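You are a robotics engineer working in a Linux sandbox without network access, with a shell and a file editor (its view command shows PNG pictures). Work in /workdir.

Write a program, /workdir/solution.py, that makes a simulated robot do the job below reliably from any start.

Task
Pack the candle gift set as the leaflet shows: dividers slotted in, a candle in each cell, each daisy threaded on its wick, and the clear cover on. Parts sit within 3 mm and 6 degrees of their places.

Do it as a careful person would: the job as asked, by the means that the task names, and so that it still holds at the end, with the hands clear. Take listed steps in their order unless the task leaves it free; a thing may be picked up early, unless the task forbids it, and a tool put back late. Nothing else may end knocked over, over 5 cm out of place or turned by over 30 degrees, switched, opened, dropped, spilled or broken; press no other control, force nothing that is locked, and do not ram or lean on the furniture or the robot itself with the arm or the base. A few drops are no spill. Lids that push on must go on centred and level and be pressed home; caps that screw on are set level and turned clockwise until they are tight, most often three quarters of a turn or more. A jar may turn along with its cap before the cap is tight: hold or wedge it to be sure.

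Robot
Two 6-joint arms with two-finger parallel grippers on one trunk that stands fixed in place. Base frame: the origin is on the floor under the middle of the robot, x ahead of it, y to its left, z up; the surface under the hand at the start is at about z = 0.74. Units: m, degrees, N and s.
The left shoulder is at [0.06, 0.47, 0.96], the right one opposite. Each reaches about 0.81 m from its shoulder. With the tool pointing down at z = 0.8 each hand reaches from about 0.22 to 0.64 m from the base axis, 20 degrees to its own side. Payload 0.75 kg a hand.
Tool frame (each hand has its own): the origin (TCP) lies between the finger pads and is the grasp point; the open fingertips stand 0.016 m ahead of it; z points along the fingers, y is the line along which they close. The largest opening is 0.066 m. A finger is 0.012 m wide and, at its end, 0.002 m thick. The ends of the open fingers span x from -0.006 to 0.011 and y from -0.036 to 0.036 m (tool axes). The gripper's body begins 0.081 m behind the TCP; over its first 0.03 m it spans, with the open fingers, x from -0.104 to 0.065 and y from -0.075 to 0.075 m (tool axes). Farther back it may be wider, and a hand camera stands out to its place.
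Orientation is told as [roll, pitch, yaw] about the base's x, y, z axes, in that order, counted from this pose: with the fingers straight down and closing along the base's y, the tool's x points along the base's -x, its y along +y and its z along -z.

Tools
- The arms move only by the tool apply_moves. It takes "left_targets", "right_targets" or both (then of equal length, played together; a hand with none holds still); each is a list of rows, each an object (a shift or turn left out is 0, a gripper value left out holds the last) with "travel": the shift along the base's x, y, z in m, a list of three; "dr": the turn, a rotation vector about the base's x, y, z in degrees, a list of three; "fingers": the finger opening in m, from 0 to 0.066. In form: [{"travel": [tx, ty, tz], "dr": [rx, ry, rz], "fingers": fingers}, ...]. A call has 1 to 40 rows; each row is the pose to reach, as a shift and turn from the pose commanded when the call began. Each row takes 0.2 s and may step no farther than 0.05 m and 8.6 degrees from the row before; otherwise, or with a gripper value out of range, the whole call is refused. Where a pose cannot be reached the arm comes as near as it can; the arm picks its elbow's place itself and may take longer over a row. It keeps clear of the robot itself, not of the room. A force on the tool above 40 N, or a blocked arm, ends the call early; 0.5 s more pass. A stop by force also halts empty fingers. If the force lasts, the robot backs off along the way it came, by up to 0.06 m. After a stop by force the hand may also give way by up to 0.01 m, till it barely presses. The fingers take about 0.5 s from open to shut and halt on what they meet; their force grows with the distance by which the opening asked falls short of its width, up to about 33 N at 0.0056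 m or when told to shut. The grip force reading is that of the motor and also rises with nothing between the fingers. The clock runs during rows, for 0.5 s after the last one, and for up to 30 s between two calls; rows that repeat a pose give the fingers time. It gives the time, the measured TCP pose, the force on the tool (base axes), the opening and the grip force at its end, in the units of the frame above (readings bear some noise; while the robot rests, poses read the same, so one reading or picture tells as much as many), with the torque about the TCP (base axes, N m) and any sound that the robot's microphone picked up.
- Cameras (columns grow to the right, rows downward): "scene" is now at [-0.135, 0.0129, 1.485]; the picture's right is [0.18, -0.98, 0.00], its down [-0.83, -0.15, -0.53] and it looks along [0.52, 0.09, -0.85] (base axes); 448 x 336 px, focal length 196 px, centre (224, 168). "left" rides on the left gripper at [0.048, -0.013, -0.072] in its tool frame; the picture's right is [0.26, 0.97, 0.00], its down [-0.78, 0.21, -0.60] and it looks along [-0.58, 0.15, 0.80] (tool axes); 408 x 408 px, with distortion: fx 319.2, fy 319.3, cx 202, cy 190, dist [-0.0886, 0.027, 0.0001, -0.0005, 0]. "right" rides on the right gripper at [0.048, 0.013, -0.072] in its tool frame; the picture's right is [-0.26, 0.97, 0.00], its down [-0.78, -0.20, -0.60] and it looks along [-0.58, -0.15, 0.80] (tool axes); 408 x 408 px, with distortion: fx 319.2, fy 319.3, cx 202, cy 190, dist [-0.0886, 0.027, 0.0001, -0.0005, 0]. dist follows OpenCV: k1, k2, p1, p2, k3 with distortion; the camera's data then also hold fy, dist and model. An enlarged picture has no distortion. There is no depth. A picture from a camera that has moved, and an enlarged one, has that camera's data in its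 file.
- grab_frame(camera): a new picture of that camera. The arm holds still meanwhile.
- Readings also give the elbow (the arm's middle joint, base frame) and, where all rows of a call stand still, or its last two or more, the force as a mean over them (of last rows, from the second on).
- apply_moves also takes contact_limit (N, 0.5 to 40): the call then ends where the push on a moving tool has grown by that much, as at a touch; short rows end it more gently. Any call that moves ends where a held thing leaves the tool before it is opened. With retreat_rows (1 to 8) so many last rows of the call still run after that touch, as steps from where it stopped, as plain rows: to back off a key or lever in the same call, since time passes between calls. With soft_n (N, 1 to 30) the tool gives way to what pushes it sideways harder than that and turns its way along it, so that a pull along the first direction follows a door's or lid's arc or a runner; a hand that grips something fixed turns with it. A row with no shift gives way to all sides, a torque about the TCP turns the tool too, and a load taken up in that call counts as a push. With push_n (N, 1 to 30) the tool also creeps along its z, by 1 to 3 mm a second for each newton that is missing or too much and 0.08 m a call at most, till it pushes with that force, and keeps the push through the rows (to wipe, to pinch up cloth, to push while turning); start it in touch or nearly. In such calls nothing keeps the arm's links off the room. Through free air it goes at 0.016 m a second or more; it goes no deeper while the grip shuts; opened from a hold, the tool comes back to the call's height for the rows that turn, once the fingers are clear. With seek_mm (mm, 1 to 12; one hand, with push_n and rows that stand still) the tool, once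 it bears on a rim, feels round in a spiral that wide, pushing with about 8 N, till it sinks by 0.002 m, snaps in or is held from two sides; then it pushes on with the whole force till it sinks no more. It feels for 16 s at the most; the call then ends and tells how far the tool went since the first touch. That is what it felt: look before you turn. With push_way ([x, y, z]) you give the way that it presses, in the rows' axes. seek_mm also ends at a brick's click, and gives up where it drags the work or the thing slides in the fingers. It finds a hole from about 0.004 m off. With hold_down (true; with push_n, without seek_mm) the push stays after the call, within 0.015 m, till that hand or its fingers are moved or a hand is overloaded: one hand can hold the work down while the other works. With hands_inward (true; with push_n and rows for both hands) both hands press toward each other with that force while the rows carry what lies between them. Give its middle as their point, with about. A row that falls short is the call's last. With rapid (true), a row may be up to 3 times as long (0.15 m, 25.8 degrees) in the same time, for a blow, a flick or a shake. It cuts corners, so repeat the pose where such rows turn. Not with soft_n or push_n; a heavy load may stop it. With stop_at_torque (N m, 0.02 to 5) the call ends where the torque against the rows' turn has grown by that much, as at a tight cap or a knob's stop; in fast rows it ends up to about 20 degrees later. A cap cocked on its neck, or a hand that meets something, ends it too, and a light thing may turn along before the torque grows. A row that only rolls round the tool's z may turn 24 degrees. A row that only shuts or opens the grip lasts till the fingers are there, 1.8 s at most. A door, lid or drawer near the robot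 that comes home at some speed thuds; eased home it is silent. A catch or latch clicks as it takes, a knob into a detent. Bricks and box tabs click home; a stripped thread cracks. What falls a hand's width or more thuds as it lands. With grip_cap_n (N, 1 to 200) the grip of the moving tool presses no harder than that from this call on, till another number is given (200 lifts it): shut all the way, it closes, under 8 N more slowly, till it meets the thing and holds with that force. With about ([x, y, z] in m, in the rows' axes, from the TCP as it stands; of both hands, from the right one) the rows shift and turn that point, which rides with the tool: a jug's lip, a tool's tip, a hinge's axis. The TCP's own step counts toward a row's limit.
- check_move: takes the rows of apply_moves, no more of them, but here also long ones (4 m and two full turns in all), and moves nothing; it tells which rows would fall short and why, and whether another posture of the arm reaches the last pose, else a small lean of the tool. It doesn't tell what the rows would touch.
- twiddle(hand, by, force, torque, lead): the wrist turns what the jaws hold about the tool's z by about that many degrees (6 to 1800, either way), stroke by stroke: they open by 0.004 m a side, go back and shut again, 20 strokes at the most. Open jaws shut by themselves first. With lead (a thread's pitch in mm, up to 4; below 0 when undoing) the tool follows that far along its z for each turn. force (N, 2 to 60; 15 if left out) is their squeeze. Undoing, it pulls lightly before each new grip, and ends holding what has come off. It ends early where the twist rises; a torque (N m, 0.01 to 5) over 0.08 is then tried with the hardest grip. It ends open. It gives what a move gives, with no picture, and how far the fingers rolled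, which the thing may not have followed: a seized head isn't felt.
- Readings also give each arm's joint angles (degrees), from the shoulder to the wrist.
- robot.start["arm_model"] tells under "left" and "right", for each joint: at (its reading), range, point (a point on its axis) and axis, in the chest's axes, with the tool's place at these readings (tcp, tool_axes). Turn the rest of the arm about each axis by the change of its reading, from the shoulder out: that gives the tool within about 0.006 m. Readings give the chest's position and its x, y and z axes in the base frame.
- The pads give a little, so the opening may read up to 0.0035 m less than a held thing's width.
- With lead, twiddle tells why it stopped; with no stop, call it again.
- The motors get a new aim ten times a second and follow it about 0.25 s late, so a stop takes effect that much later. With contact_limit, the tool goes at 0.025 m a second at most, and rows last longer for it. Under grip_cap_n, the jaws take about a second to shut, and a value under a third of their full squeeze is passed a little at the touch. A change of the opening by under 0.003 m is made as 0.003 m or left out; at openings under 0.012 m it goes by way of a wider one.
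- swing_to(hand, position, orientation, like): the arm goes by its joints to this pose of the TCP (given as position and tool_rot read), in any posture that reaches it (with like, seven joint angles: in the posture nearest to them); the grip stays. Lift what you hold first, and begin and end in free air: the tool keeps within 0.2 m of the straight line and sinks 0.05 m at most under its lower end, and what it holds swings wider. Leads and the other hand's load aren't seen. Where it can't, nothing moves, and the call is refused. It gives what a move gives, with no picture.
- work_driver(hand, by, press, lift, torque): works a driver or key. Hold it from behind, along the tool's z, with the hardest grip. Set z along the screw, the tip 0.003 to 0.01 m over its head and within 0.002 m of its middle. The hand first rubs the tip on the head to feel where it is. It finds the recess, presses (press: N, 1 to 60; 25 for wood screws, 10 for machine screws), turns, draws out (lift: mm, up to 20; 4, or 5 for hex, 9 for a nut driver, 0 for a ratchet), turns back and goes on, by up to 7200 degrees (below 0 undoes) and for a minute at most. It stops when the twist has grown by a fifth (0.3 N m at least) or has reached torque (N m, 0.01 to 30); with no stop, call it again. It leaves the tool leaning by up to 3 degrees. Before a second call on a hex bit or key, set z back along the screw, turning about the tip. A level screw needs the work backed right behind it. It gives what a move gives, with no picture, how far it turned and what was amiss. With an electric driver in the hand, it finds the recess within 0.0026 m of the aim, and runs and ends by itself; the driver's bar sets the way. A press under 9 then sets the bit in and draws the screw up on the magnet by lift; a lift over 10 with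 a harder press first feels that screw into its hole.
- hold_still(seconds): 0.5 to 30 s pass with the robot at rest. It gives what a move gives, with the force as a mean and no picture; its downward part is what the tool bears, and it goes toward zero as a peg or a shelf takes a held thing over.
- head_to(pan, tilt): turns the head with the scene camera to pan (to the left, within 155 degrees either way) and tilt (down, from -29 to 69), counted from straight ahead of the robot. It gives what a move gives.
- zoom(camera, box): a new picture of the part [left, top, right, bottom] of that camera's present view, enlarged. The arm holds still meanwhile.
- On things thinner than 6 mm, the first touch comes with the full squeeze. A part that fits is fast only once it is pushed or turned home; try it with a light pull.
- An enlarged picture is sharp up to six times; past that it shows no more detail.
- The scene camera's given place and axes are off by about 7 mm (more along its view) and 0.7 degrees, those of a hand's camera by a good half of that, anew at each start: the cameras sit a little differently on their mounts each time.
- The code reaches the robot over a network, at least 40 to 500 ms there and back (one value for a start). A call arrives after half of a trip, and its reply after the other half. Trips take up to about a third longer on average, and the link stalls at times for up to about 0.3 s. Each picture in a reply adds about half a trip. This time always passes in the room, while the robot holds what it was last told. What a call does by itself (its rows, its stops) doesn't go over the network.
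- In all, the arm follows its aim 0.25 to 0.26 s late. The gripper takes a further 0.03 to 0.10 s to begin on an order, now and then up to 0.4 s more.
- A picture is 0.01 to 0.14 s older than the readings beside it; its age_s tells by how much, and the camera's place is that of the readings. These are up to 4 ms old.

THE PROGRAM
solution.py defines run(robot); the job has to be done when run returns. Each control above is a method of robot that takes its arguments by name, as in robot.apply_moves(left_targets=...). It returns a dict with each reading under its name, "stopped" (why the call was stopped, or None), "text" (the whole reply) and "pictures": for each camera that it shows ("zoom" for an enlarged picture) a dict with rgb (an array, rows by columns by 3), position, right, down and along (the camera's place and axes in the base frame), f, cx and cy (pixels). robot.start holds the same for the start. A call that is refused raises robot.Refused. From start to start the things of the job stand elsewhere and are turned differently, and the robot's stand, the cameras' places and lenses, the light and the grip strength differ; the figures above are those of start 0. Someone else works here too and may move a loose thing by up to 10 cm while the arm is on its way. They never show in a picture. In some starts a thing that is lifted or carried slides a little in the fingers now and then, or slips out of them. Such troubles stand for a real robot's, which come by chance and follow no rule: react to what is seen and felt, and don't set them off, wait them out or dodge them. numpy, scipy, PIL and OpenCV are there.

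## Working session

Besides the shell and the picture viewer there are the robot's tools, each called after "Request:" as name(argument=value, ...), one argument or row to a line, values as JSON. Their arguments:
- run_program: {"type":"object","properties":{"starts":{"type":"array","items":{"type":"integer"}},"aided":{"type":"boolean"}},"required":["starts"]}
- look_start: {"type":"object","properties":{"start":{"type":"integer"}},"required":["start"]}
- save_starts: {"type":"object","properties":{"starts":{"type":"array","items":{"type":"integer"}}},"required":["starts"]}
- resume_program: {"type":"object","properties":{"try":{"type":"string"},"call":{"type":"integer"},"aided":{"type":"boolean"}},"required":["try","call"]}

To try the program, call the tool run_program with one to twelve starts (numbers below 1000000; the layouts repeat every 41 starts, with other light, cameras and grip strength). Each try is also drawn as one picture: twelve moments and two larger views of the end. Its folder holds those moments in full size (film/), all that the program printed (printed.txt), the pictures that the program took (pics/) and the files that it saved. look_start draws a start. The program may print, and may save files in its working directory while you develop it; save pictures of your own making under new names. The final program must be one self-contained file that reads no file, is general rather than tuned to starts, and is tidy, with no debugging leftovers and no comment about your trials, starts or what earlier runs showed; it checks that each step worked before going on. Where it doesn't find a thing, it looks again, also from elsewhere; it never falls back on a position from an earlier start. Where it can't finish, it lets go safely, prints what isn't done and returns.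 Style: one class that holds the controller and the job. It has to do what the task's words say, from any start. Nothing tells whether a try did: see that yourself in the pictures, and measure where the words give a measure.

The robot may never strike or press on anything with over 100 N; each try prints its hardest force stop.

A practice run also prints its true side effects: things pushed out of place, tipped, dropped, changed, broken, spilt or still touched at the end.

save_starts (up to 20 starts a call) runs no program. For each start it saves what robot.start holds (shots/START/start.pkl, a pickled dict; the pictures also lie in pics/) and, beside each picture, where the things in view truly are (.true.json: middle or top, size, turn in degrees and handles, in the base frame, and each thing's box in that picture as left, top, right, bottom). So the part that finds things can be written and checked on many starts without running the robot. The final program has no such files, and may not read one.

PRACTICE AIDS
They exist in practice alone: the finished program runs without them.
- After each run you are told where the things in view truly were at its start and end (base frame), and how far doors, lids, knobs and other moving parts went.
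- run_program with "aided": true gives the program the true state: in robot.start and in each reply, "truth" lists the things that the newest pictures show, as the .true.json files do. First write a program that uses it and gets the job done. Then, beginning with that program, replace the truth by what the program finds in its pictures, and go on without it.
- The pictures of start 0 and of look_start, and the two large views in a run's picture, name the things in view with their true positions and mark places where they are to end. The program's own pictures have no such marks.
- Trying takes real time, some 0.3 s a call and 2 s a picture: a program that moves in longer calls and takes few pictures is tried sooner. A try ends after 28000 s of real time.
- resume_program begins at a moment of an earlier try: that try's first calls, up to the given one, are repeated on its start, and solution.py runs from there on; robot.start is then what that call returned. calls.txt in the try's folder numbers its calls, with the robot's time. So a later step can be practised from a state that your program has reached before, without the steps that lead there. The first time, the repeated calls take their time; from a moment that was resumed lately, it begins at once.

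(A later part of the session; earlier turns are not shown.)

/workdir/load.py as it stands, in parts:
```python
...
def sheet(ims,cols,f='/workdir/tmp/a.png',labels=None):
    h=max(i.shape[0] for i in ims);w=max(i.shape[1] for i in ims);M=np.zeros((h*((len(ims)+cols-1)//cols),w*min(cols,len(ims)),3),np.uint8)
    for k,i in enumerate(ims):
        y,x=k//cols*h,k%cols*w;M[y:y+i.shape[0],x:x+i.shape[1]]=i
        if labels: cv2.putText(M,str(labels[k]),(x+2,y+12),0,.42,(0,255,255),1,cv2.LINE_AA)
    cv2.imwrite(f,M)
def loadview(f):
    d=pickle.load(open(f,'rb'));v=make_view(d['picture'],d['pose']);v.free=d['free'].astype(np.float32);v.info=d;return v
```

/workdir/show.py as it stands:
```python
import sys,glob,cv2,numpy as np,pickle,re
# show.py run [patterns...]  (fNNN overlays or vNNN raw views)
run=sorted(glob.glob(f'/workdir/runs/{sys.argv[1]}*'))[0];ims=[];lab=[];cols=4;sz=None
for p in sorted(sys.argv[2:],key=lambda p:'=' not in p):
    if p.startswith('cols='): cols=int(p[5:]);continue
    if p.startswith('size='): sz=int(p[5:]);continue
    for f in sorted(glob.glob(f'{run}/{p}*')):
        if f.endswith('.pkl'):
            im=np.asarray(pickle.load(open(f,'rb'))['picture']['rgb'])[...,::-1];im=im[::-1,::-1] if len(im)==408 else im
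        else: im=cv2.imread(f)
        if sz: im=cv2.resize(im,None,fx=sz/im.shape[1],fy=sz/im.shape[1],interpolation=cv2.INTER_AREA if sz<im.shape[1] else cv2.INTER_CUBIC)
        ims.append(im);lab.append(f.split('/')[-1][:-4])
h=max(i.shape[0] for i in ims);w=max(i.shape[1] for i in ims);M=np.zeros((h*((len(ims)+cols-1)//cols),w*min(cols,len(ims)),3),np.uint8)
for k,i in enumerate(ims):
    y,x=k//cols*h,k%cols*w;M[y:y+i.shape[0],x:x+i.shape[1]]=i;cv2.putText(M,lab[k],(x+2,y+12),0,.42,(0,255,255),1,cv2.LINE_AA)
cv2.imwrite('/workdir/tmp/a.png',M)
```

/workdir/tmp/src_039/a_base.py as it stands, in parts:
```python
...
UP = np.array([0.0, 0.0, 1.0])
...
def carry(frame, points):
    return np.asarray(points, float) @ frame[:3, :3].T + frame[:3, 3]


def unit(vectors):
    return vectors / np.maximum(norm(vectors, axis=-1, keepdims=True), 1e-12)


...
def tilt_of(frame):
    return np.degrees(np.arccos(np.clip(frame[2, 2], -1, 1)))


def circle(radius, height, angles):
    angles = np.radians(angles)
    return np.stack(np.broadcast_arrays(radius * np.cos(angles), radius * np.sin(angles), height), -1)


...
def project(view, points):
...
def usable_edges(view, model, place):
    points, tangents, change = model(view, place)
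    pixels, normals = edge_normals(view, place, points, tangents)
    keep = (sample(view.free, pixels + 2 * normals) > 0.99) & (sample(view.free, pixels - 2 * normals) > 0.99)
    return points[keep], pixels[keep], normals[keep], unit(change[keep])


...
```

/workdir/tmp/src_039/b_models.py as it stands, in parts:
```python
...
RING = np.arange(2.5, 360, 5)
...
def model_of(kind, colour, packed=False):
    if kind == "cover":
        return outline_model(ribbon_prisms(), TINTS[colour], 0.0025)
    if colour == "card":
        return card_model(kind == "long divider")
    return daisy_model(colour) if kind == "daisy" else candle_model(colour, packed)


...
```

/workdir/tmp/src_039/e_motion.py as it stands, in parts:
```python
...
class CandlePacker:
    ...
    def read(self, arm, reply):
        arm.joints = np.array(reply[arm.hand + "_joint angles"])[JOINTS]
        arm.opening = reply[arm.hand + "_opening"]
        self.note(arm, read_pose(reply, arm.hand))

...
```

```bash
cd /workdir && cat > an24.py <<'EOF'
exec(open('load.py').read())
import re
D=pickle.load(open('tmp/conf.pk','rb'))
R=[];N=[]
for d in D:
    if d['opening']<.055: continue
    n=d['f'].split('/')[-1][:4];L=open(d['run']+'/log.txt').read()
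    blk=[b for b in L.split('--- ') if n+' tray' in b][0].split(n+' tray')[0]
    if 'sunk' not in blk or 'plan candle' not in blk: continue
    num=lambda s:np.array(s.split(),float)
    sunk=num(re.findall(r'sunk \[(.*?)\]',blk)[-1]);lean=float(re.findall(r'sunk .*lean (\d+)',blk)[-1])
    held=[h for h in re.findall(r'(heldw?) (\S+) \d+ \[(.*?)\] \[(.*?)\]',blk) if float(h[1])>.4]
    v=pickle.load(open(d['f'],'rb'));y=unit(v['tool'][:2,1]);o=np.array([y[1],-y[0]]);B=np.array([o,y])
    if not held: continue
    dp=sum(num(h[2]) for h in held);dr=sum(num(h[3]) for h in held)
    p=d['true'][:2];q=np.array([np.sign(p[0])*.031,np.clip(np.round((p[1]-.031)/.062),-2,1)*.062+.031]);true=(p-q)*1e3
    lean*=np.sign(v['tool'][:2,2]@o);t0=float(re.findall(r'plan .*\] (\d+)',blk)[0])
    R.append((*B@(true-sunk[:2]),*B@dp[:2],dp[2],*B@dr[:2],lean,t0,any(h[0]=='heldw' for h in held),d['colour']=='lilac',float(held[-1][1])));N.append(d['run'][5:]+' '+n)
R=np.array(R);print(len(R),'err(2) dp(3) dr(2) lean t0 wide lilac share')
m=(R[:,8]<10)&(R[:,9]==0)
print(m.sum(),R[m].mean(0),'\n',R[m].std(0));print(np.corrcoef(R[m][:,:8].T)[:2])
for k in (0,1):
  X=np.c_[R[m][:,[2,3,4,5,6]],np.ones(m.sum())];c=np.linalg.lstsq(X,R[m][:,k],rcond=None)[0];print(c,(R[m][:,k]-X@c).std())
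for i in np.argsort(-norm(R[:,:2],axis=1))[:16]: print(N[i],R[i])
print('others');
for i in np.flatnonzero(~m): print(N[i],R[i])
EOF
python3 an24.py
```

```text
180 err(2) dp(3) dr(2) lean t0 wide lilac share
166 [-0.41  0.09  1.11  0.01  0.2   0.03 -0.1  22.35  0.11  0.    0.25  0.65] 
 [ 0.77  0.65  0.93  0.41  0.78  0.42  0.87 12.07  0.32  0.    0.43  0.09]
[[ 1.    0.1  -0.48  0.06  0.04  0.08  0.39 -0.12]
 [ 0.1   1.   -0.13  0.11  0.05  0.09  0.11 -0.13]]
[-0.31 -0.38  0.09  0.39  0.18 -0.07] 0.6627714444279347
[-0.07  0.3   0.05 -0.16  0.03  0.16] 0.6353516131133216
040_start11 v149 [-4.3   3.    4.46 -0.45  0.44 -0.02 -2.76 57.   78.    0.    0.    0.78]
040_start12 v162 [ -3.75   0.01   2.73   0.34   1.01   0.36  -1.65 -12.     1.     1.     0.     0.47]
040_start12 v193 [-3.24  0.3   3.07 -0.04  0.66  0.28 -2.79  5.    1.    0.    0.    0.41]
040_start18 v105 [ 2.95 -1.25 -0.69 -1.1   0.78 -1.3   0.26 45.    0.    1.    0.    0.53]
040_start0 v168 [-3.17 -0.2   2.46  0.31  0.08 -0.51  0.46 60.   79.    1.    0.    0.88]
040_start12 v122 [-1.49 -2.33  1.61  0.34 -0.37  0.14 -0.86 27.    0.    0.    0.    0.59]
040_start4 v160 [-2.33  0.09  2.06 -0.1  -0.54  0.11 -1.83  6.    0.    0.    0.    0.62]
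040_start11 v128 [-0.3   2.26  0.43  0.02  1.14 -0.24  0.17 44.    0.    0.    0.    0.52]
040_start12 v109 [-0.94 -1.84  1.22 -0.32 -0.62 -0.3  -0.16 35.    0.    0.    0.    0.74]
039_start19 v154 [-1.9  -0.01  2.16  0.03  0.67 -0.05 -0.27 35.    0.    0.    1.    0.53]
039_start7 v149 [-1.5  -1.09  2.36 -0.3  -0.23 -0.38 -0.38 22.    0.    0.    1.    0.64]
040_start16 v118 [-1.72  0.6   1.48  0.56 -0.19  0.37 -0.91 21.    0.    0.    0.    0.62]
040_start4 v194 [-1.04 -1.35  0.71  0.18  0.01  0.05  0.28 45.    0.    0.    1.    0.42]
040_start6 v146 [ 1.56 -0.69  0.9  -0.41  1.26 -0.39  0.41 46.    0.    0.    0.    0.57]
040_start18 v097 [-0.36  1.64 -0.02  0.95 -0.3   0.63  2.11 17.    0.    0.    1.    0.62]
040_start0 v100 [-1.18  1.18  1.86  1.53  0.27  1.73  0.25 28.    0.    1.    1.    0.6 ]
others
039_start3 v133 [-0.51 -0.03  1.16  0.67 -0.34  0.86  0.16 22.    1.    1.    1.    0.58]
040_start0 v100 [-1.18  1.18  1.86  1.53  0.27  1.73  0.25 28.    0.    1.    1.    0.6 ]
040_start0 v168 [-3.17 -0.2   2.46  0.31  0.08 -0.51  0.46 60.   79.    1.    0.    0.88]
040_start11 v149 [-4.3   3.    4.46 -0.45  0.44 -0.02 -2.76 57.   78.    0.    0.    0.78]
040_start12 v135 [-0.83  0.4   3.05 -0.13 -0.46  0.23 -2.24  6.    0.    1.    0.    0.57]
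040_start12 v162 [ -3.75   0.01   2.73   0.34   1.01   0.36  -1.65 -12.     1.     1.     0.     0.47]
040_start13 v153 [-1.28 -0.24  0.32  0.33 -0.29  0.28 -0.18  7.    0.    1.    0.    0.61]
040_start14 v171 [-0.47  0.88  0.21  2.42  0.15  2.74 -0.11 44.   78.    1.    0.    0.65]
040_start16 v149 [-1.12 -0.38  1.47  0.64 -0.16  0.74 -0.93 -1.    1.    1.    1.    0.63]
040_start17 v162 [ 0.82  0.84 -1.07  2.36  1.38  2.38  0.42 45.    0.    1.    0.    0.55]
040_start17 v196 [-0.82 -0.82 -0.56  1.82  0.73  2.    0.37 35.    0.    1.    0.    0.75]
040_start17 v209 [ 0.14  0.04  0.08  1.92  0.54  2.01 -0.28 21.    0.    1.    0.    0.6 ]
040_start18 v105 [ 2.95 -1.25 -0.69 -1.1   0.78 -1.3   0.26 45.    0.    1.    0.    0.53]
040_start18 v123 [-1.53 -0.34  1.4  -1.11  0.96 -1.34 -1.63 43.    0.    1.    0.    0.55]
```

```bash
cd /workdir && python3 show.py 040_start12 'f*_v16[01]_held*' 'f*_v19[12]_held*' cols=4 size=500; cp tmp/a.png tmp/b.png; python3 show.py 040_start18 'f*_v10[34]_held*' 'f*_v12[12]_held*' cols=4 size=500; python3 -c "
import cv2,numpy as np
a=cv2.imread('tmp/b.png');b=cv2.imread('tmp/a.png');cv2.imwrite('tmp/a.png',np.vstack([a,b]))"
```

```text
(no output)
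```

View /workdir/tmp/a.png

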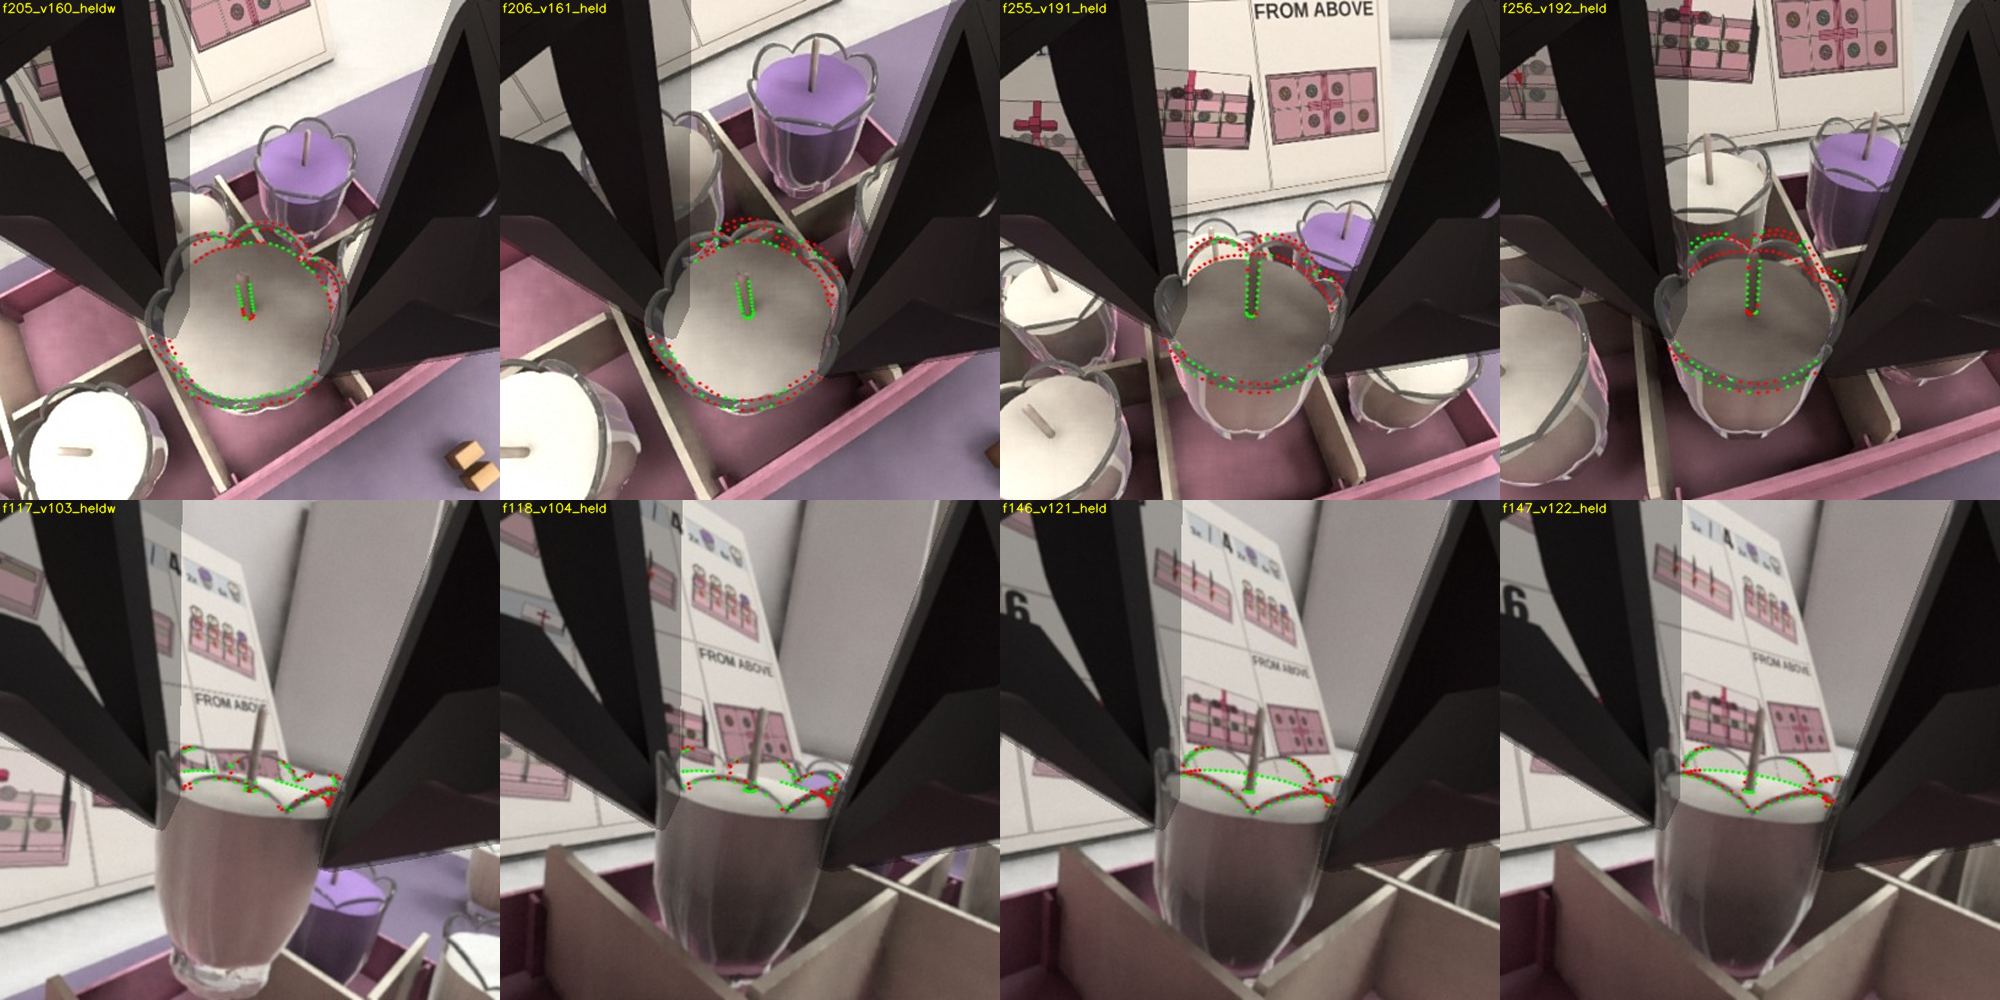

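```bash
cd /workdir && cat > an25.py <<'EOF'
import re,glob,numpy as np
np.set_printoptions(precision=1,suppress=True,linewidth=200)
num=lambda s:np.array(s.split(),float)
S={}
for run in sorted(glob.glob('runs/03[289]_*')+glob.glob('runs/040_*')):
    for blk in open(run+'/log.txt').read().split('--- ')[1:]:
        k=re.findall(r'plan (\w+)',blk)
        if not k: continue
        H=re.findall(r'(v\d+) (heldw?) (\S+) \d+ \[(.*?)\] \[(.*?)\]',blk)
        op=[float(x) for x in re.findall(r'(?:gripped|lifted|hover|gate|sunk) .*open (\S+)',blk)]
        for i,h in enumerate(H):
            dp,dr=num(h[3]),num(h[4]);S.setdefault((k[0],i>0),[]).append(np.r_[dp,dr[:2],float(h[2])])
            if np.linalg.norm(dp)>3.3 or np.linalg.norm(dr[:2])>3: print(run[5:],k[0],i,h[0],h[1],h[2],dp,dr,op[:4],re.findall(r'plan .*\] (\d+)',blk),re.findall('confirm (\S+)',blk))
for k,v in sorted(S.items()): print(k,len(v),np.mean(v,0).round(2).tolist(),np.std(v,0).round(2).tolist())
EOF
python3 an25.py
```

```text
032_start0 candle 0 v098 held 0.59 [1.8 2.1 4.1] [ 2.4 -1.9  0.6] [40.9, 40.9, 39.7, 39.7] ['0'] ['True']
032_start17 long 2 v039 held 0.56 [ 0.6 -0.7  3.4] [ 2.2 -0.2 -0.2] [1.4, 1.4, 1.4, 1.4] ['0'] ['True']
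032_start17 short 2 v074 held 0.71 [ 0.5 -0.2  3.8] [ 0.1 -0.   0.2] [1.4, 1.4, 1.4, 1.4] ['0'] ['True']
032_start6 long 2 v039 held 0.72 [ 1.  -2.4 11.3] [-0.7  0.   0.1] [1.2, 1.2, 1.2, 1.2] ['0'] ['True']
032_start6 long 3 v040 held 0.82 [ -1.    0.7 -12.5] [-3.2  0.1 -0.2] [1.2, 1.2, 1.2, 1.2] ['0'] ['True']
032_start6 candle 0 v096 held 0.56 [ 0.7  0.4 -3.7] [-0.6  0.4 -1.4] [41.1, 41.1, 41.7, 41.7] ['0'] ['True']
032_start6 candle 0 v119 held 0.52 [-1.   3.8 -0.2] [ 2.4  0.7 -1.6] [41.1, 41.1, 41.1, 41.1] ['82'] []
032_start6 candle 1 v120 held 0.72 [-1.2  4.8  1.1] [4.7 1.2 3.4] [41.1, 41.1, 41.1, 41.1] ['82'] []
032_start6 candle 0 v127 held 0.78 [0.8 1.3 5.3] [ 0.7 -0.5 -0.4] [41.1, 41.1, 39.3, 39.3] ['0'] []
032_start6 daisy 0 v147 heldw 0.92 [ 3.  -1.4 -1.9] [-0.8 -1.9 -0.1] [25.8, 25.8, 25.8, 25.8] ['0'] ['True']
038_start6 daisy 0 v511 held 0.90 [-1.3 -0.5 -3.1] [-0.4  1.4  0. ] [25.8, 25.8, 25.8, 25.8] ['38'] ['0.7']
039_start15 long 0 v038 held 0.79 [ 0.  -1.3 -4.2] [-3.3  0.1  0.2] [1.4, 1.4, 1.4, 1.4] ['0'] ['0.6']
039_start15 long 3 v049 held 0.64 [-0.  -0.4  4.2] [-0.   0.4 -0.2] [1.4, 1.4, 1.4, 1.4] ['0'] ['0.6']
039_start15 long 4 v051 held 0.80 [-0.5 -0.4 -4.1] [-1.5  0.2  0.8] [1.4, 1.4, 1.4, 1.4] ['0'] ['0.6']
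039_start19 candle 0 v164 held 0.46 [0.8 0.1 3.9] [ 0.7 -3.5  0.2] [41.1, 41.1, 41.1, 41.1] ['51'] []
039_start19 daisy 0 v183 heldw 0.70 [ 0.8 -1.1  0.7] [ 5.6  3.7 -0.1] [25.8, 25.8, 25.8, 25.8] ['0'] ['0.8']
039_start19 daisy 0 v187 heldw 0.91 [ 2.3 -1.9 -0.2] [-3.5 -3.7 -0.1] [26.0, 26.0, 26.0, 25.8] ['0'] ['0.7']
039_start3 daisy 0 v144 held 0.52 [ 1.3 -0.8  0.3] [3.4 3.4 0. ] [25.7, 25.7, 25.7, 25.7] ['0'] ['0.9']
039_start5 cover 1 v177 held 0.45 [-0.  11.5  1. ] [ 0.8 -0.  -0.3] [21.6, 21.6, 21.6, 21.6] ['0'] ['2.4']
039_start5 cover 2 v180 heldw 0.60 [ 0.6 -6.1 -1.2] [ 3.1 -0.3  0.2] [21.6, 21.6, 21.6, 21.6] ['0'] ['2.4']
039_start5 cover 3 v183 heldw 0.37 [-2.  -0.8  1.7] [-3.6  0.8  1.1] [21.6, 21.6, 21.6, 21.6] ['0'] ['2.4']
039_start7 candle 1 v114 held 0.32 [ 1.1 -2.8  2.3] [-4.5 -1.4  1.6] [41.3, 41.3, 41.3, 41.3] ['0'] ['2.4']
039_start8 long 3 v042 held 0.53 [-0.1 -2.2  3.2] [-4.3  0.1 -0.1] [1.3, 1.3, 1.3, 1.3] ['0'] ['0.6']
039_start8 long 4 v043 held 0.82 [-0.   0.3 -4. ] [0.1 0.  0.1] [1.3, 1.3, 1.3, 1.3] ['0'] ['0.6']
039_start8 candle 0 v107 held 0.56 [0.3 0.7 0.4] [ 2.4  1.9 -0.3] [40.9, 40.9, 40.9, 40.9] ['1'] ['0.8']
039_start8 candle 0 v127 held 0.63 [ 2.5 -2.6  0.9] [-0.5 -0.5  0.1] [41.4, 41.4, 41.4, 41.4] ['0'] ['2.8']
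039_start8 daisy 0 v181 heldw 0.98 [ 3.  -1.3 -0.8] [-1.1 -2.8 -0.1] [25.7, 25.7, 25.7, 25.7] ['0'] ['1.7']
040_start0 short 0 v050 held 0.69 [-1.4  0.1 -3.2] [-0.   4.2  0. ] [1.2, 1.2, 1.2, 1.2] ['0'] ['0.7']
040_start0 candle 0 v148 heldw 0.61 [-1.1  0.6 -3.4] [-5.3  6.1  2.1] [42.0, 42.0, 42.0, 42.0] ['83'] []
040_start0 candle 1 v149 held 0.53 [0.2 0.1 0.5] [ 3.   0.5 -0.5] [42.0, 42.0, 42.0, 42.0] ['83'] []
040_start0 candle 0 v163 held 0.49 [2.3 0.4 1.8] [ 3.5 -0.1 -1.1] [40.6, 40.6, 40.6, 40.6] ['80'] []
040_start0 candle 0 v166 heldw 0.74 [ 4.2 -0.   0.3] [-0.5  0.1  0.7] [42.3, 42.3, 42.3, 42.3] ['79'] ['2.0']
040_start0 cover 0 v221 held 0.45 [-0.3 -2.  -6.6] [-0.6  0.   0.2] [21.5, 21.5, 21.5, 21.5] ['4'] ['2.2']
040_start11 short 0 v069 held 0.41 [ 0.4 -0.1 -3.5] [-0.1  3.8  0. ] [1.5, 1.5, 1.5, 1.5] ['0'] ['0.8']
040_start11 short 1 v072 held 0.72 [0.9 0.2 2.4] [-0.1 -3.8  0. ] [1.5, 1.5, 1.5, 1.5] ['0'] ['0.8']
040_start11 candle 0 v137 held 0.83 [0.5 0.7 4.2] [ 0.4 -0.2  0.2] [40.7, 40.7, 39.2, 39.2] ['0'] []
040_start11 cover 0 v210 held 0.51 [-1.1 -1.7 -6.7] [-0.3  0.4  0.1] [21.5, 21.5, 21.5, 21.5] ['1'] ['0.6']
040_start11 cover 2 v216 held 0.57 [ 0.7 -1.1 -4.3] [-0.9 -0.3 -0.4] [21.5, 21.5, 21.5, 21.5] ['1'] ['0.6']
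040_start13 short 2 v065 held 0.66 [ 0.1 -0.3  3.8] [ 0.  -0.1  0. ] [1.3, 1.3, 1.3, 1.3] ['0'] ['0.4']
040_start14 short 0 v070 held 0.74 [ 1.5 -0.6 -4.1] [-0.2 -4.1  0.4] [1.5, 1.5, 1.5, 1.5] ['0'] ['0.4']
040_start14 short 2 v078 held 0.75 [ 0.2 -0.3  4.1] [-0.1 -0.1  0.1] [1.5, 1.5, 1.5, 1.5] ['0'] ['0.4']
040_start14 short 3 v079 held 0.74 [-0.2  0.1 -3.4] [ 0.   0.2 -0. ] [1.5, 1.5, 1.5, 1.5] ['0'] ['0.4']
040_start14 candle 0 v140 held 0.72 [1.8 3.  0.3] [ 0.6 -0.5 -0.1] [41.5, 41.5, 41.5, 41.5] ['0'] []
040_start14 daisy 0 v187 held 0.56 [ 2.7 -1.5  1.1] [-1.  -1.7 -0. ] [26.0, 26.0, 26.0, 26.0] ['0'] ['6.3']
040_start14 daisy 0 v222 heldw 0.85 [-0.2 -0.3 -0.7] [3.2 3.1 0.1] [26.2, 26.2, 26.2, 26.2] ['0'] ['0.8']
040_start16 candle 0 v133 held 0.68 [ 0.1 -0.7  1.7] [-2.5  2.1  7. ] [42.1, 42.1, 41.1, 41.1] ['0'] ['1.5']
040_start16 daisy 0 v171 heldw 0.62 [ 1.9 -2.4 -1.5] [ 3.4  2.3 -0.1] [25.7, 25.9, 25.9, 25.9] ['0'] []
040_start16 daisy 0 v203 heldw 0.76 [ 4.7 -2.5 -0.7] [-0.3 -1.5 -0. ] [26.3, 26.3, 26.3, 26.3] ['0'] ['1.5']
040_start17 short 2 v103 held 0.70 [ 0.4 -0.2  5.2] [-0.  -0.5 -0.1] [1.4, 1.4, 1.4, 1.4] ['0'] ['0.4']
040_start17 candle 0 v133 held 0.65 [1.7 0.9 2.1] [ 2.3 -2.9 -3. ] [41.2, 40.0, 40.0, 40.0] ['0'] ['1.5']
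040_start17 candle 0 v137 held 0.66 [2.6 2.3 0.6] [ 0.1 -0.6 -0.5] [41.2, 41.2, 41.2, 41.2] ['0'] ['0.7']
040_start17 candle 0 v187 held 0.82 [ 0.9 -0.9  4.9] [-0.6 -0.7 -2.4] [39.1, 38.0, 37.7, 37.7] ['0'] ['1.1']
040_start18 short 0 v070 held 0.74 [ 1.9 -0.  -3.3] [-0.2 -4.6 -0. ] [1.2, 1.2, 1.2, 1.2] ['0'] ['0.3']
040_start18 candle 0 v132 held 0.69 [0.3 0.4 4.5] [ 0.3 -0.1 -2.9] [40.2, 40.2, 38.6, 38.6] ['1'] ['1.4']
040_start18 daisy 0 v171 heldw 0.72 [ 2.2 -1.7 -1.8] [ 3.6  3.9 -0. ] [26.1, 26.1, 26.1, 26.1] ['0'] ['1.3']
040_start18 daisy 0 v184 heldw 0.85 [ 3.8 -1.7 -0.7] [-0.6 -0.3 -0.1] [25.7, 25.7, 25.7, 25.7] ['0'] ['1.7']
040_start4 long 2 v046 heldw 0.55 [-0.7 -1.1 10.2] [-0.7  0.9 -0.2] [1.3, 1.3, 1.3, 1.3] ['0'] ['0.5']
040_start4 long 3 v047 held 0.80 [  0.4   0.7 -10.3] [-0.2 -0.2  0.1] [1.3, 1.3, 1.3, 1.3] ['0'] ['0.5']
040_start4 long 5 v055 held 0.65 [ 0.3 -0.5  8.7] [-0.1  0.1 -0. ] [1.3, 1.3, 1.3, 1.3] ['0'] ['0.5']
040_start4 long 6 v057 held 0.77 [-0.1 -0.7 -9.1] [-2.2 -0.2  0. ] [1.3, 1.3, 1.3, 1.3] ['0'] ['0.5']
040_start4 candle 4 v171 heldw 0.59 [-3.5  8.3 -1.3] [8.4 3.7 1.8] [40.9, 40.9, 40.9, 40.9] ['0'] []
040_start4 cover 1 v252 held 0.33 [0.8 2.9 4.2] [-0.4 -0.2 -0.5] [21.6, 21.6, 21.6, 21.6] ['0'] ['1.5']
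040_start6 long 0 v030 heldw 0.49 [ 0.8  3.7 -4.7] [-2.8  0.6 -2.5] [1.2, 1.2, 1.2, 1.2] ['0'] ['0.5']
040_start6 long 1 v033 heldw 0.74 [-0.8 -3.3  4.8] [ 2.7 -0.1  2.4] [1.2, 1.2, 1.2, 1.2] ['0'] ['0.5']
040_start6 long 2 v036 heldw 0.47 [ 1.   2.6 -2. ] [ 0.  -1.3  0.2] [1.2, 1.2, 1.2, 1.2] ['0'] ['0.5']
040_start6 long 4 v042 held 0.47 [ 0.5  2.6 -2.4] [-0.6 -0.1 -0.1] [1.2, 1.2, 1.2, 1.2] ['0'] ['0.5']
040_start6 long 5 v045 held 0.83 [-0.9 -2.7  2.2] [0.5 0.5 0.1] [1.2, 1.2, 1.2, 1.2] ['0'] ['0.5']
040_start6 long 7 v053 held 0.75 [ 0.1 -0.9  5.3] [-0.5  0.4 -0.2] [1.2, 1.2, 1.2, 1.2] ['0'] ['0.5']
040_start6 long 8 v055 held 0.79 [ -0.6  -1.9 -10.4] [-5.8  0.2  0.6] [1.2, 1.2, 1.2, 1.2] ['0'] ['0.5']
040_start6 long 10 v063 held 0.76 [ 0.3 -0.6  9. ] [-0.2  0.3  0.1] [1.2, 1.2, 1.2, 1.2] ['0'] ['0.5']
040_start6 long 11 v064 held 0.82 [-0.3  0.1 -9.3] [-0.3  0.  -0.2] [1.2, 1.2, 1.2, 1.2] ['0'] ['0.5']
040_start6 candle 1 v137 held 0.51 [ 0.3 -0.1  4. ] [ 0.9  0.6 -0.4] [41.4, 41.4, 41.4, 40.2] ['0'] ['1.8']
040_start6 daisy 0 v212 held 0.84 [-1.2 -0.4 -4. ] [-0.1  0.4  0. ] [26.1, 26.1, 26.1, 26.1] ['37'] ['0.7']
040_start6 cover 0 v225 held 0.61 [ 0.6  0.7 -6.1] [ 0.3 -0.3  0.1] [21.6, 21.6, 21.6, 21.6] ['0'] ['0.7']
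040_start9 long 2 v038 held 0.67 [-0.1  1.7  2.3] [3.5 0.  0.2] [1.4, 1.4, 1.4, 1.4] ['0'] ['0.5']
040_start9 cover 0 v250 held 0.55 [-0.5  7.8  3.1] [ 0.4  0.4 -0.3] [21.6, 21.6, 21.6, 21.6] ['1'] ['inf']
040_start9 cover 1 v253 held 0.65 [ 0.5 -6.  -3.3] [ 0.8 -0.2  0.2] [21.6, 21.6, 21.6, 21.6] ['1'] ['inf']
('candle', False) 299 [0.53, -0.09, 0.19, -0.03, -0.03, 0.65] [0.77, 0.96, 0.9, 0.73, 0.77, 0.11]
('candle', True) 314 [0.11, 0.01, -0.03, 0.04, -0.01, 0.65] [0.46, 0.69, 0.36, 0.69, 0.4, 0.11]
('cover', False) 19 [-0.37, 0.2, -0.93, -0.01, 0.15, 0.52] [0.58, 1.92, 2.57, 0.46, 0.25, 0.1]
('cover', True) 49 [0.09, 0.0, -0.06, -0.06, -0.05, 0.57] [0.51, 2.35, 1.15, 0.97, 0.21, 0.09]
('daisy', False) 143 [0.65, -0.27, -0.22, 0.35, 0.4, 0.88] [0.85, 0.6, 0.81, 0.96, 1.12, 0.11]
('daisy', True) 155 [0.16, -0.04, -0.18, 0.09, 0.03, 0.87] [0.31, 0.17, 0.38, 0.38, 0.53, 0.12]
('long', False) 24 [0.01, -0.31, -0.63, -0.25, 0.14, 0.8] [0.24, 1.11, 1.24, 0.86, 0.11, 0.07]
('long', True) 87 [-0.03, -0.08, 0.19, -0.05, 0.05, 0.73] [0.3, 0.92, 3.58, 1.08, 0.21, 0.08]
('short', False) 72 [0.5, -0.13, -0.37, -0.15, -0.03, 0.68] [0.85, 0.15, 0.93, 0.08, 1.02, 0.08]
('short', True) 152 [0.04, -0.04, 0.42, -0.03, -0.04, 0.76] [0.29, 0.11, 0.97, 0.07, 0.34, 0.09]/workdir/an25.py:13: SyntaxWarning: invalid escape sequence '\S'
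  if np.linalg.norm(dp)>3.3 or np.linalg.norm(dr[:2])>3: print(run[5:],k[0],i,h[0],h[1],h[2],dp,dr,op[:4],re.findall(r'plan .*\] (\d+)',blk),re.findall('confirm (\S+)',blk))
```

```bash
cd /workdir && cat > an26.py <<'EOF'
# dataset of held candles and daisies over the tray: sequences of looks with the true centre in my frame
exec(open('load.py').read())
import re
D=[]
for run in sorted(glob.glob('runs/039_*')+glob.glob('runs/040_*')):
    fin=pickle.load(open(run+'/final.pk','rb'));cen=np.mean([x['centre'] for x in fin if 'divider' in x['name']],0)
    G={}
    for g in sorted(glob.glob(run+'/g*.pkl')): G.setdefault(g.split('_')[-2],[]).append(g)
    for blk in open(run+'/log.txt').read().split('--- ')[1:]:
        k=re.findall(r'plan (\w+) (\w+) \w+ (\w+).*\] (\d+)',blk)
        if not k or k[0][0] not in('candle','daisy') or k[0][2]!='direct': continue
        seq=[];tray=None
        for n in re.findall(r'(v\d+) held',blk):
            d=pickle.load(open(glob.glob(f'{run}/{n}_*')[0],'rb'));h=pickle.load(open([g for g in G[n] if 'held' in g][0],'rb'))
            t=[pickle.load(open(g,'rb')) for g in G[n] if 'tray' in g]
            if t and t[0]['share']>.45: tray=t[0]['found']
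            if tray is None: continue
            c=[(norm(p-h['start'][:3,3]-(.0345 if k[0][0]=='candle' else .0045)*UP),p,x) for x in d['truth'] if k[0][0] in x['name'] for p in [carry(tray,np.array(x['centre'])-cen+(0,0,.022))]]
            if not c: continue
            e,p,x=min(c,key=lambda a:a[0])
            if e<.015: seq.append(dict(f=glob.glob(f'{run}/{n}_*')[0],start=h['start'],found=h['found'],share=h['share'],tool=d['tool'],cam=d['pose'],true=p,tilt=x['tilt'],tray=tray,yaw=x['yaw']))
        if seq: D.append(dict(kind=k[0][0],colour=k[0][1],t0=int(k[0][3]),seq=seq))
pickle.dump(D,open('tmp/held.pk','wb'));print(len(D))
EOF
python3 an26.py; cat > an27.py <<'EOF'
exec(open('load.py').read())
D=pickle.load(open('tmp/held.pk','rb'))
for kind,h in (('daisy',.0045),('candle',.0345)):
    R=[]
    for d in D:
        if d['kind']!=kind or d['t0']>10: continue
        a,b=d['seq'][0],d['seq'][min(1,len(d['seq'])-1)];y=unit(a['tool'][:2,1]);o=np.array([y[1],-y[0],0]);B=np.array([o,[*y,0],UP])
        lean=np.degrees(np.arcsin(a['tool'][:3,2]@o))
        R.append((*B@(carry(a['start'],h*UP)-a['true'])*1e3,*B@(carry(a['found'],h*UP)-a['true'])*1e3,*B@(carry(b['found'],h*UP)-b['true'])*1e3,lean,a['share'],a['tilt'],tilt_of(a['start']),tilt_of(a['found'])))
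    R=np.array(R);print(kind,'prior(3) first(3) second(3) lean share truetilt priortilt fittilt')
    for a,b in ((-40,-5),(-5,5),(5,12),(12,18),(18,25),(25,31),(31,40),(40,70)):
        m=(R[:,9]>a)&(R[:,9]<=b)
        if m.any(): print(m.sum(),R[m].mean(0),'\n     ',R[m].std(0))
EOF
python3 an27.py
```

```text
294
daisy prior(3) first(3) second(3) lean share truetilt priortilt fittilt
2 [  0.21  -0.04   0.18   0.26   0.03   0.25  -0.45  -0.52   0.53 -14.86   0.94   0.5    0.28   0.77] 
      [0.34 0.61 0.38 0.21 0.75 0.95 0.36 0.49 0.9  4.88 0.06 0.5  0.1  0.6 ]
60 [ 0.07 -0.3  -0.17  0.52 -0.19 -0.45  0.51 -0.16 -0.5  -0.1   0.9   0.42  0.21  1.11] 
      [0.73 0.44 0.82 0.59 0.42 0.71 0.67 0.37 0.79 0.23 0.07 0.56 0.11 0.78]
15 [-0.46 -0.   -0.52  0.47  0.11 -0.38  0.58  0.11 -0.41  8.08  0.92  1.2   0.21  1.08] 
      [1.06 0.28 1.37 0.69 0.37 0.85 0.71 0.46 0.89 0.28 0.09 1.97 0.07 0.58]
10 [-0.41 -0.35 -0.1   0.7  -0.26 -0.26  0.96  0.15 -0.44 14.94  0.87  0.5   0.29  0.91] 
      [0.73 0.29 0.41 0.93 0.32 0.56 1.15 0.4  0.72 0.18 0.11 0.5  0.14 1.49]
9 [-0.66 -0.23 -0.22  0.97 -0.04 -0.3   1.64  0.16 -0.4  21.99  0.86  0.89  0.18  1.92] 
      [0.88 0.41 0.71 1.15 0.37 0.61 1.25 0.44 0.79 0.14 0.12 1.85 0.1  2.14]
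10 [-0.12 -0.   -0.61  1.91  0.16 -0.69  2.44  0.03 -1.05 28.06  0.81  2.2   0.22  1.66] 
      [1.39 0.32 1.09 0.81 0.31 0.59 0.73 0.56 0.63 0.2  0.13 2.23 0.09 1.28]
3 [-0.32 -0.48  0.29  0.67 -0.65  0.79  0.69 -0.65  0.37 34.2   0.53  1.33  0.44  1.11] 
      [0.91 0.52 0.44 0.69 0.43 0.58 0.6  0.42 0.26 0.97 0.08 0.94 0.12 0.66]
candle prior(3) first(3) second(3) lean share truetilt priortilt fittilt
1 [ -0.74  -0.4   -2.96   1.    -0.25  -1.96   1.06  -0.28  -0.36 -10.43   0.47   2.     0.32   1.39] 
      [0. 0. 0. 0. 0. 0. 0. 0. 0. 0. 0. 0. 0. 0.]
22 [-0.11 -0.26  0.3   0.02 -0.28  0.6   0.11 -0.13  0.8  -0.42  0.72  0.82  0.35  0.61] 
      [0.61 0.4  1.78 0.43 0.32 0.52 0.69 0.34 0.55 0.24 0.08 0.57 0.15 0.26]
16 [-0.88 -0.37  0.81 -0.1  -0.42  0.98  0.18 -0.41  0.98  7.64  0.64  0.81  0.39  1.07] 
      [0.74 0.49 0.47 0.49 0.51 0.45 0.55 0.37 0.73 0.26 0.11 0.63 0.14 0.66]
11 [-0.93 -0.05  1.1   0.32 -0.06  1.16  0.45  0.09  0.85 14.5   0.58  1.    0.44  2.32] 
      [0.6  0.51 0.62 0.37 0.37 0.55 0.72 0.32 0.59 0.27 0.03 0.6  0.15 1.12]
25 [-1.02 -0.24  0.15 -0.13 -0.2   0.5   0.25 -0.07  0.35 21.62  0.64  0.92  0.41  0.6 ] 
      [0.69 0.32 0.62 0.51 0.3  0.41 0.63 0.37 0.53 0.22 0.08 0.39 0.16 0.22]
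73 [-1.19 -0.17  0.25 -0.08 -0.19  0.49  0.17 -0.1   0.4  27.51  0.61  0.92  0.51  0.52] 
      [0.83 0.46 0.76 0.51 0.43 0.58 0.54 0.43 0.52 0.24 0.06 0.66 0.17 0.45]
16 [-0.85 -0.1   0.1  -0.1  -0.09  0.29  0.2  -0.14  0.27 34.68  0.6   0.81  0.38  0.43] 
      [0.63 0.42 0.5  0.61 0.38 0.35 0.61 0.5  0.48 0.2  0.07 0.39 0.14 0.16]
15 [-1.12  0.11  0.16 -0.43  0.12  0.62 -0.04  0.1   0.55 44.64  0.52  1.27  0.36  1.06] 
      [1.16 0.62 0.97 1.27 0.48 0.59 1.5  0.64 0.62 0.22 0.1  1.06 0.14 0.92]
```

```bash
cd /workdir && cat > an28.py <<'EOF'
exec(open('load.py').read())
D=[d for d in pickle.load(open('tmp/held.pk','rb')) if d['kind']=='daisy' and d['t0']<5]
def lean(d):
    a=d['seq'][0];y=unit(a['tool'][:2,1]);return np.degrees(np.arcsin(a['tool'][:2,2]@[y[1],-y[0]]))
D.sort(key=lean);ims=[];lab=[]
for d in [D[i] for i in (10,30,65,80,88,92,97,99,101,103,105,108)]:
    a=d['seq'][-1];v=loadview(a['f']);c=project(v,carry(a['found'],.005*UP));s=4
    x,y=(c-[62,52]).astype(int);im=cv2.resize(v.rgb[y:y+104,x:x+124],None,fx=s,fy=s,interpolation=cv2.INTER_CUBIC)
    im=np.clip(255*(im/np.percentile(im,97))**.8,0,255).astype(np.uint8)
    p,px,n,ch=usable_edges(v,model_of('daisy',d['colour']),a['found'])
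    extra=project(v,carry(a['found'],np.vstack([circle(.013,0,RING),circle(.013,.002,RING)])))
    for q,col in ((px,(0,255,0)),(extra,(255,255,255))):
        for u in (q-[x,y]+.5)*s-.5: cv2.circle(im,tuple((u*16).astype(int)),14,col,-1,cv2.LINE_AA,4)
    ims.append(np.ascontiguousarray(im[::-1,::-1,::-1]));lab.append('%.0f %s'%(lean(d),((carry(a['found'],.0045*UP)-a['true'])*1e3).round(1)))
sheet(ims,4,labels=lab)
EOF
python3 an28.py
```

```text
Traceback (most recent call last):
  File "/workdir/an28.py", line 6, in <module>
    for d in [D[i] for i in (10,30,65,80,88,92,97,99,101,103,105,108)]:
              ~^^^
IndexError: list index out of range
```

View /workdir/tmp/a.png

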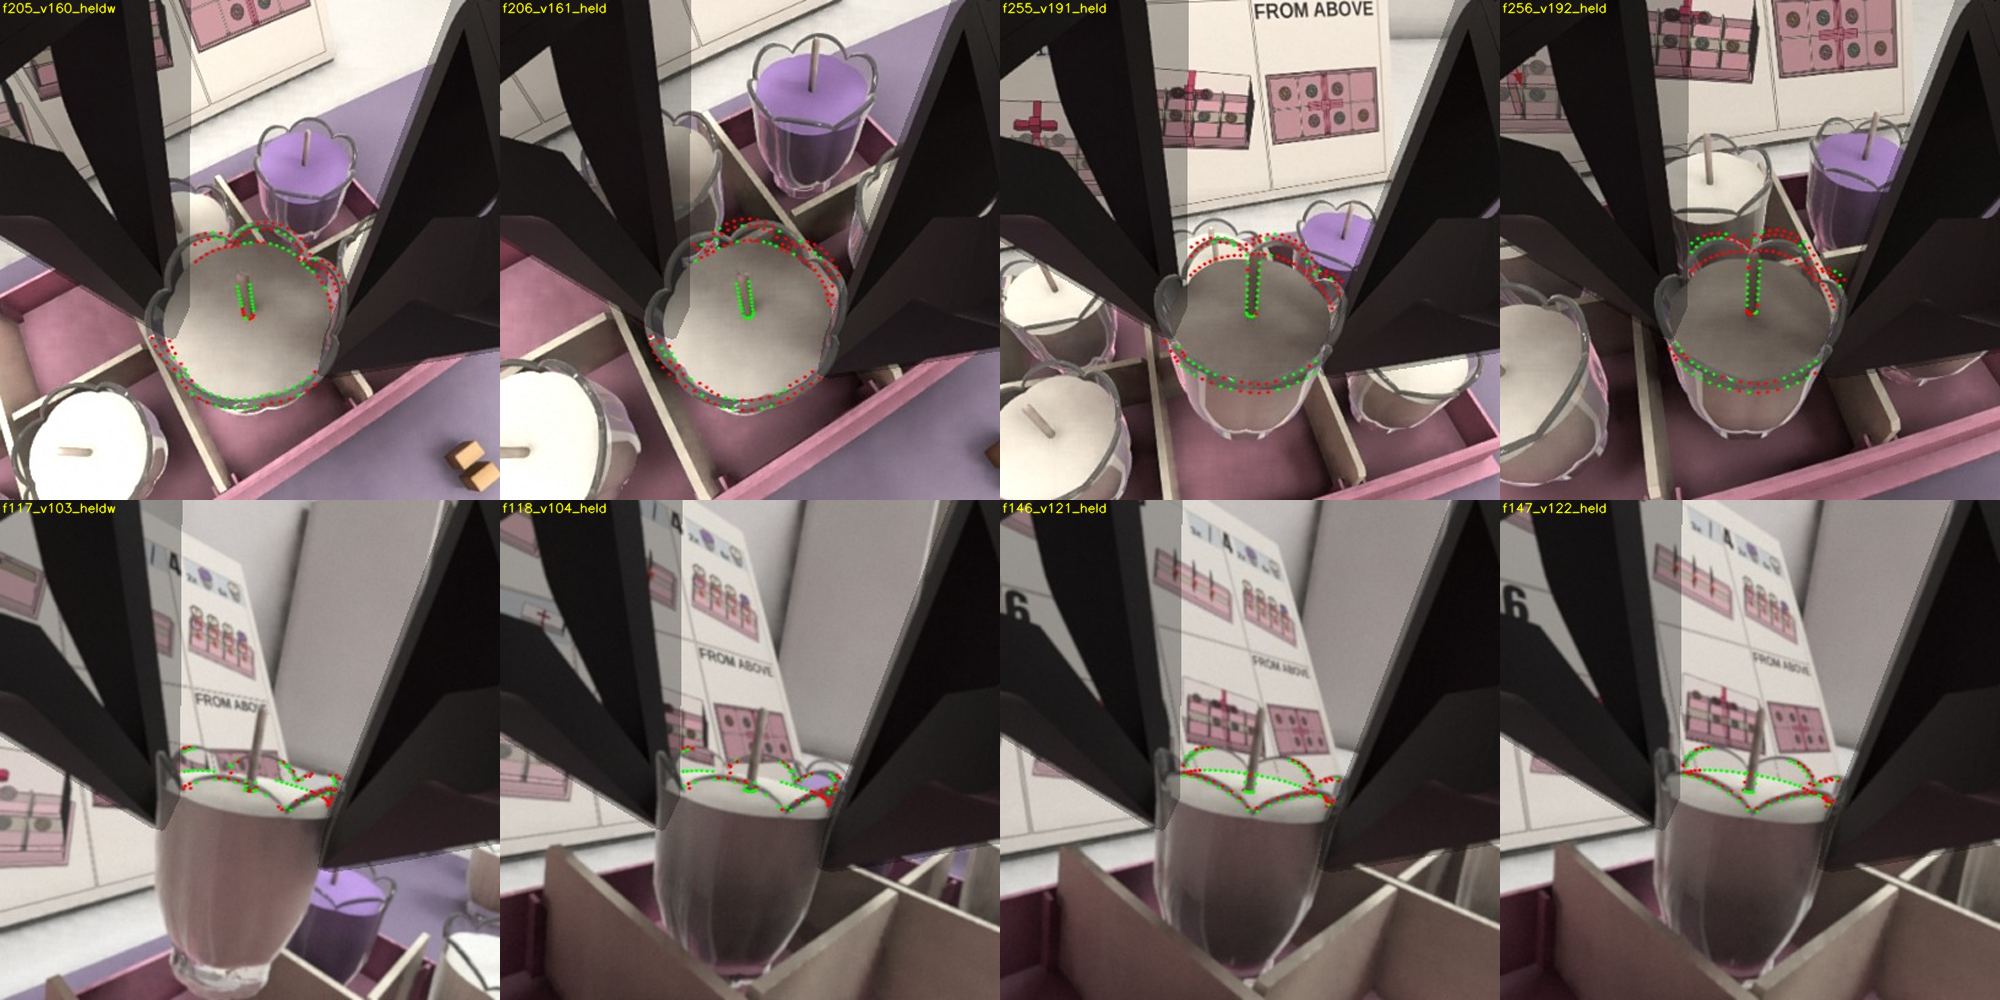

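```bash
cd /workdir && sed -i 's/(10,30,65,80,88,92,97,99,101,103,105,108)/(10,30,65,80,-18,-15,-12,-10,-8,-6,-4,-1)/' an28.py && python3 an28.py && echo ok
```

```text
ok
```

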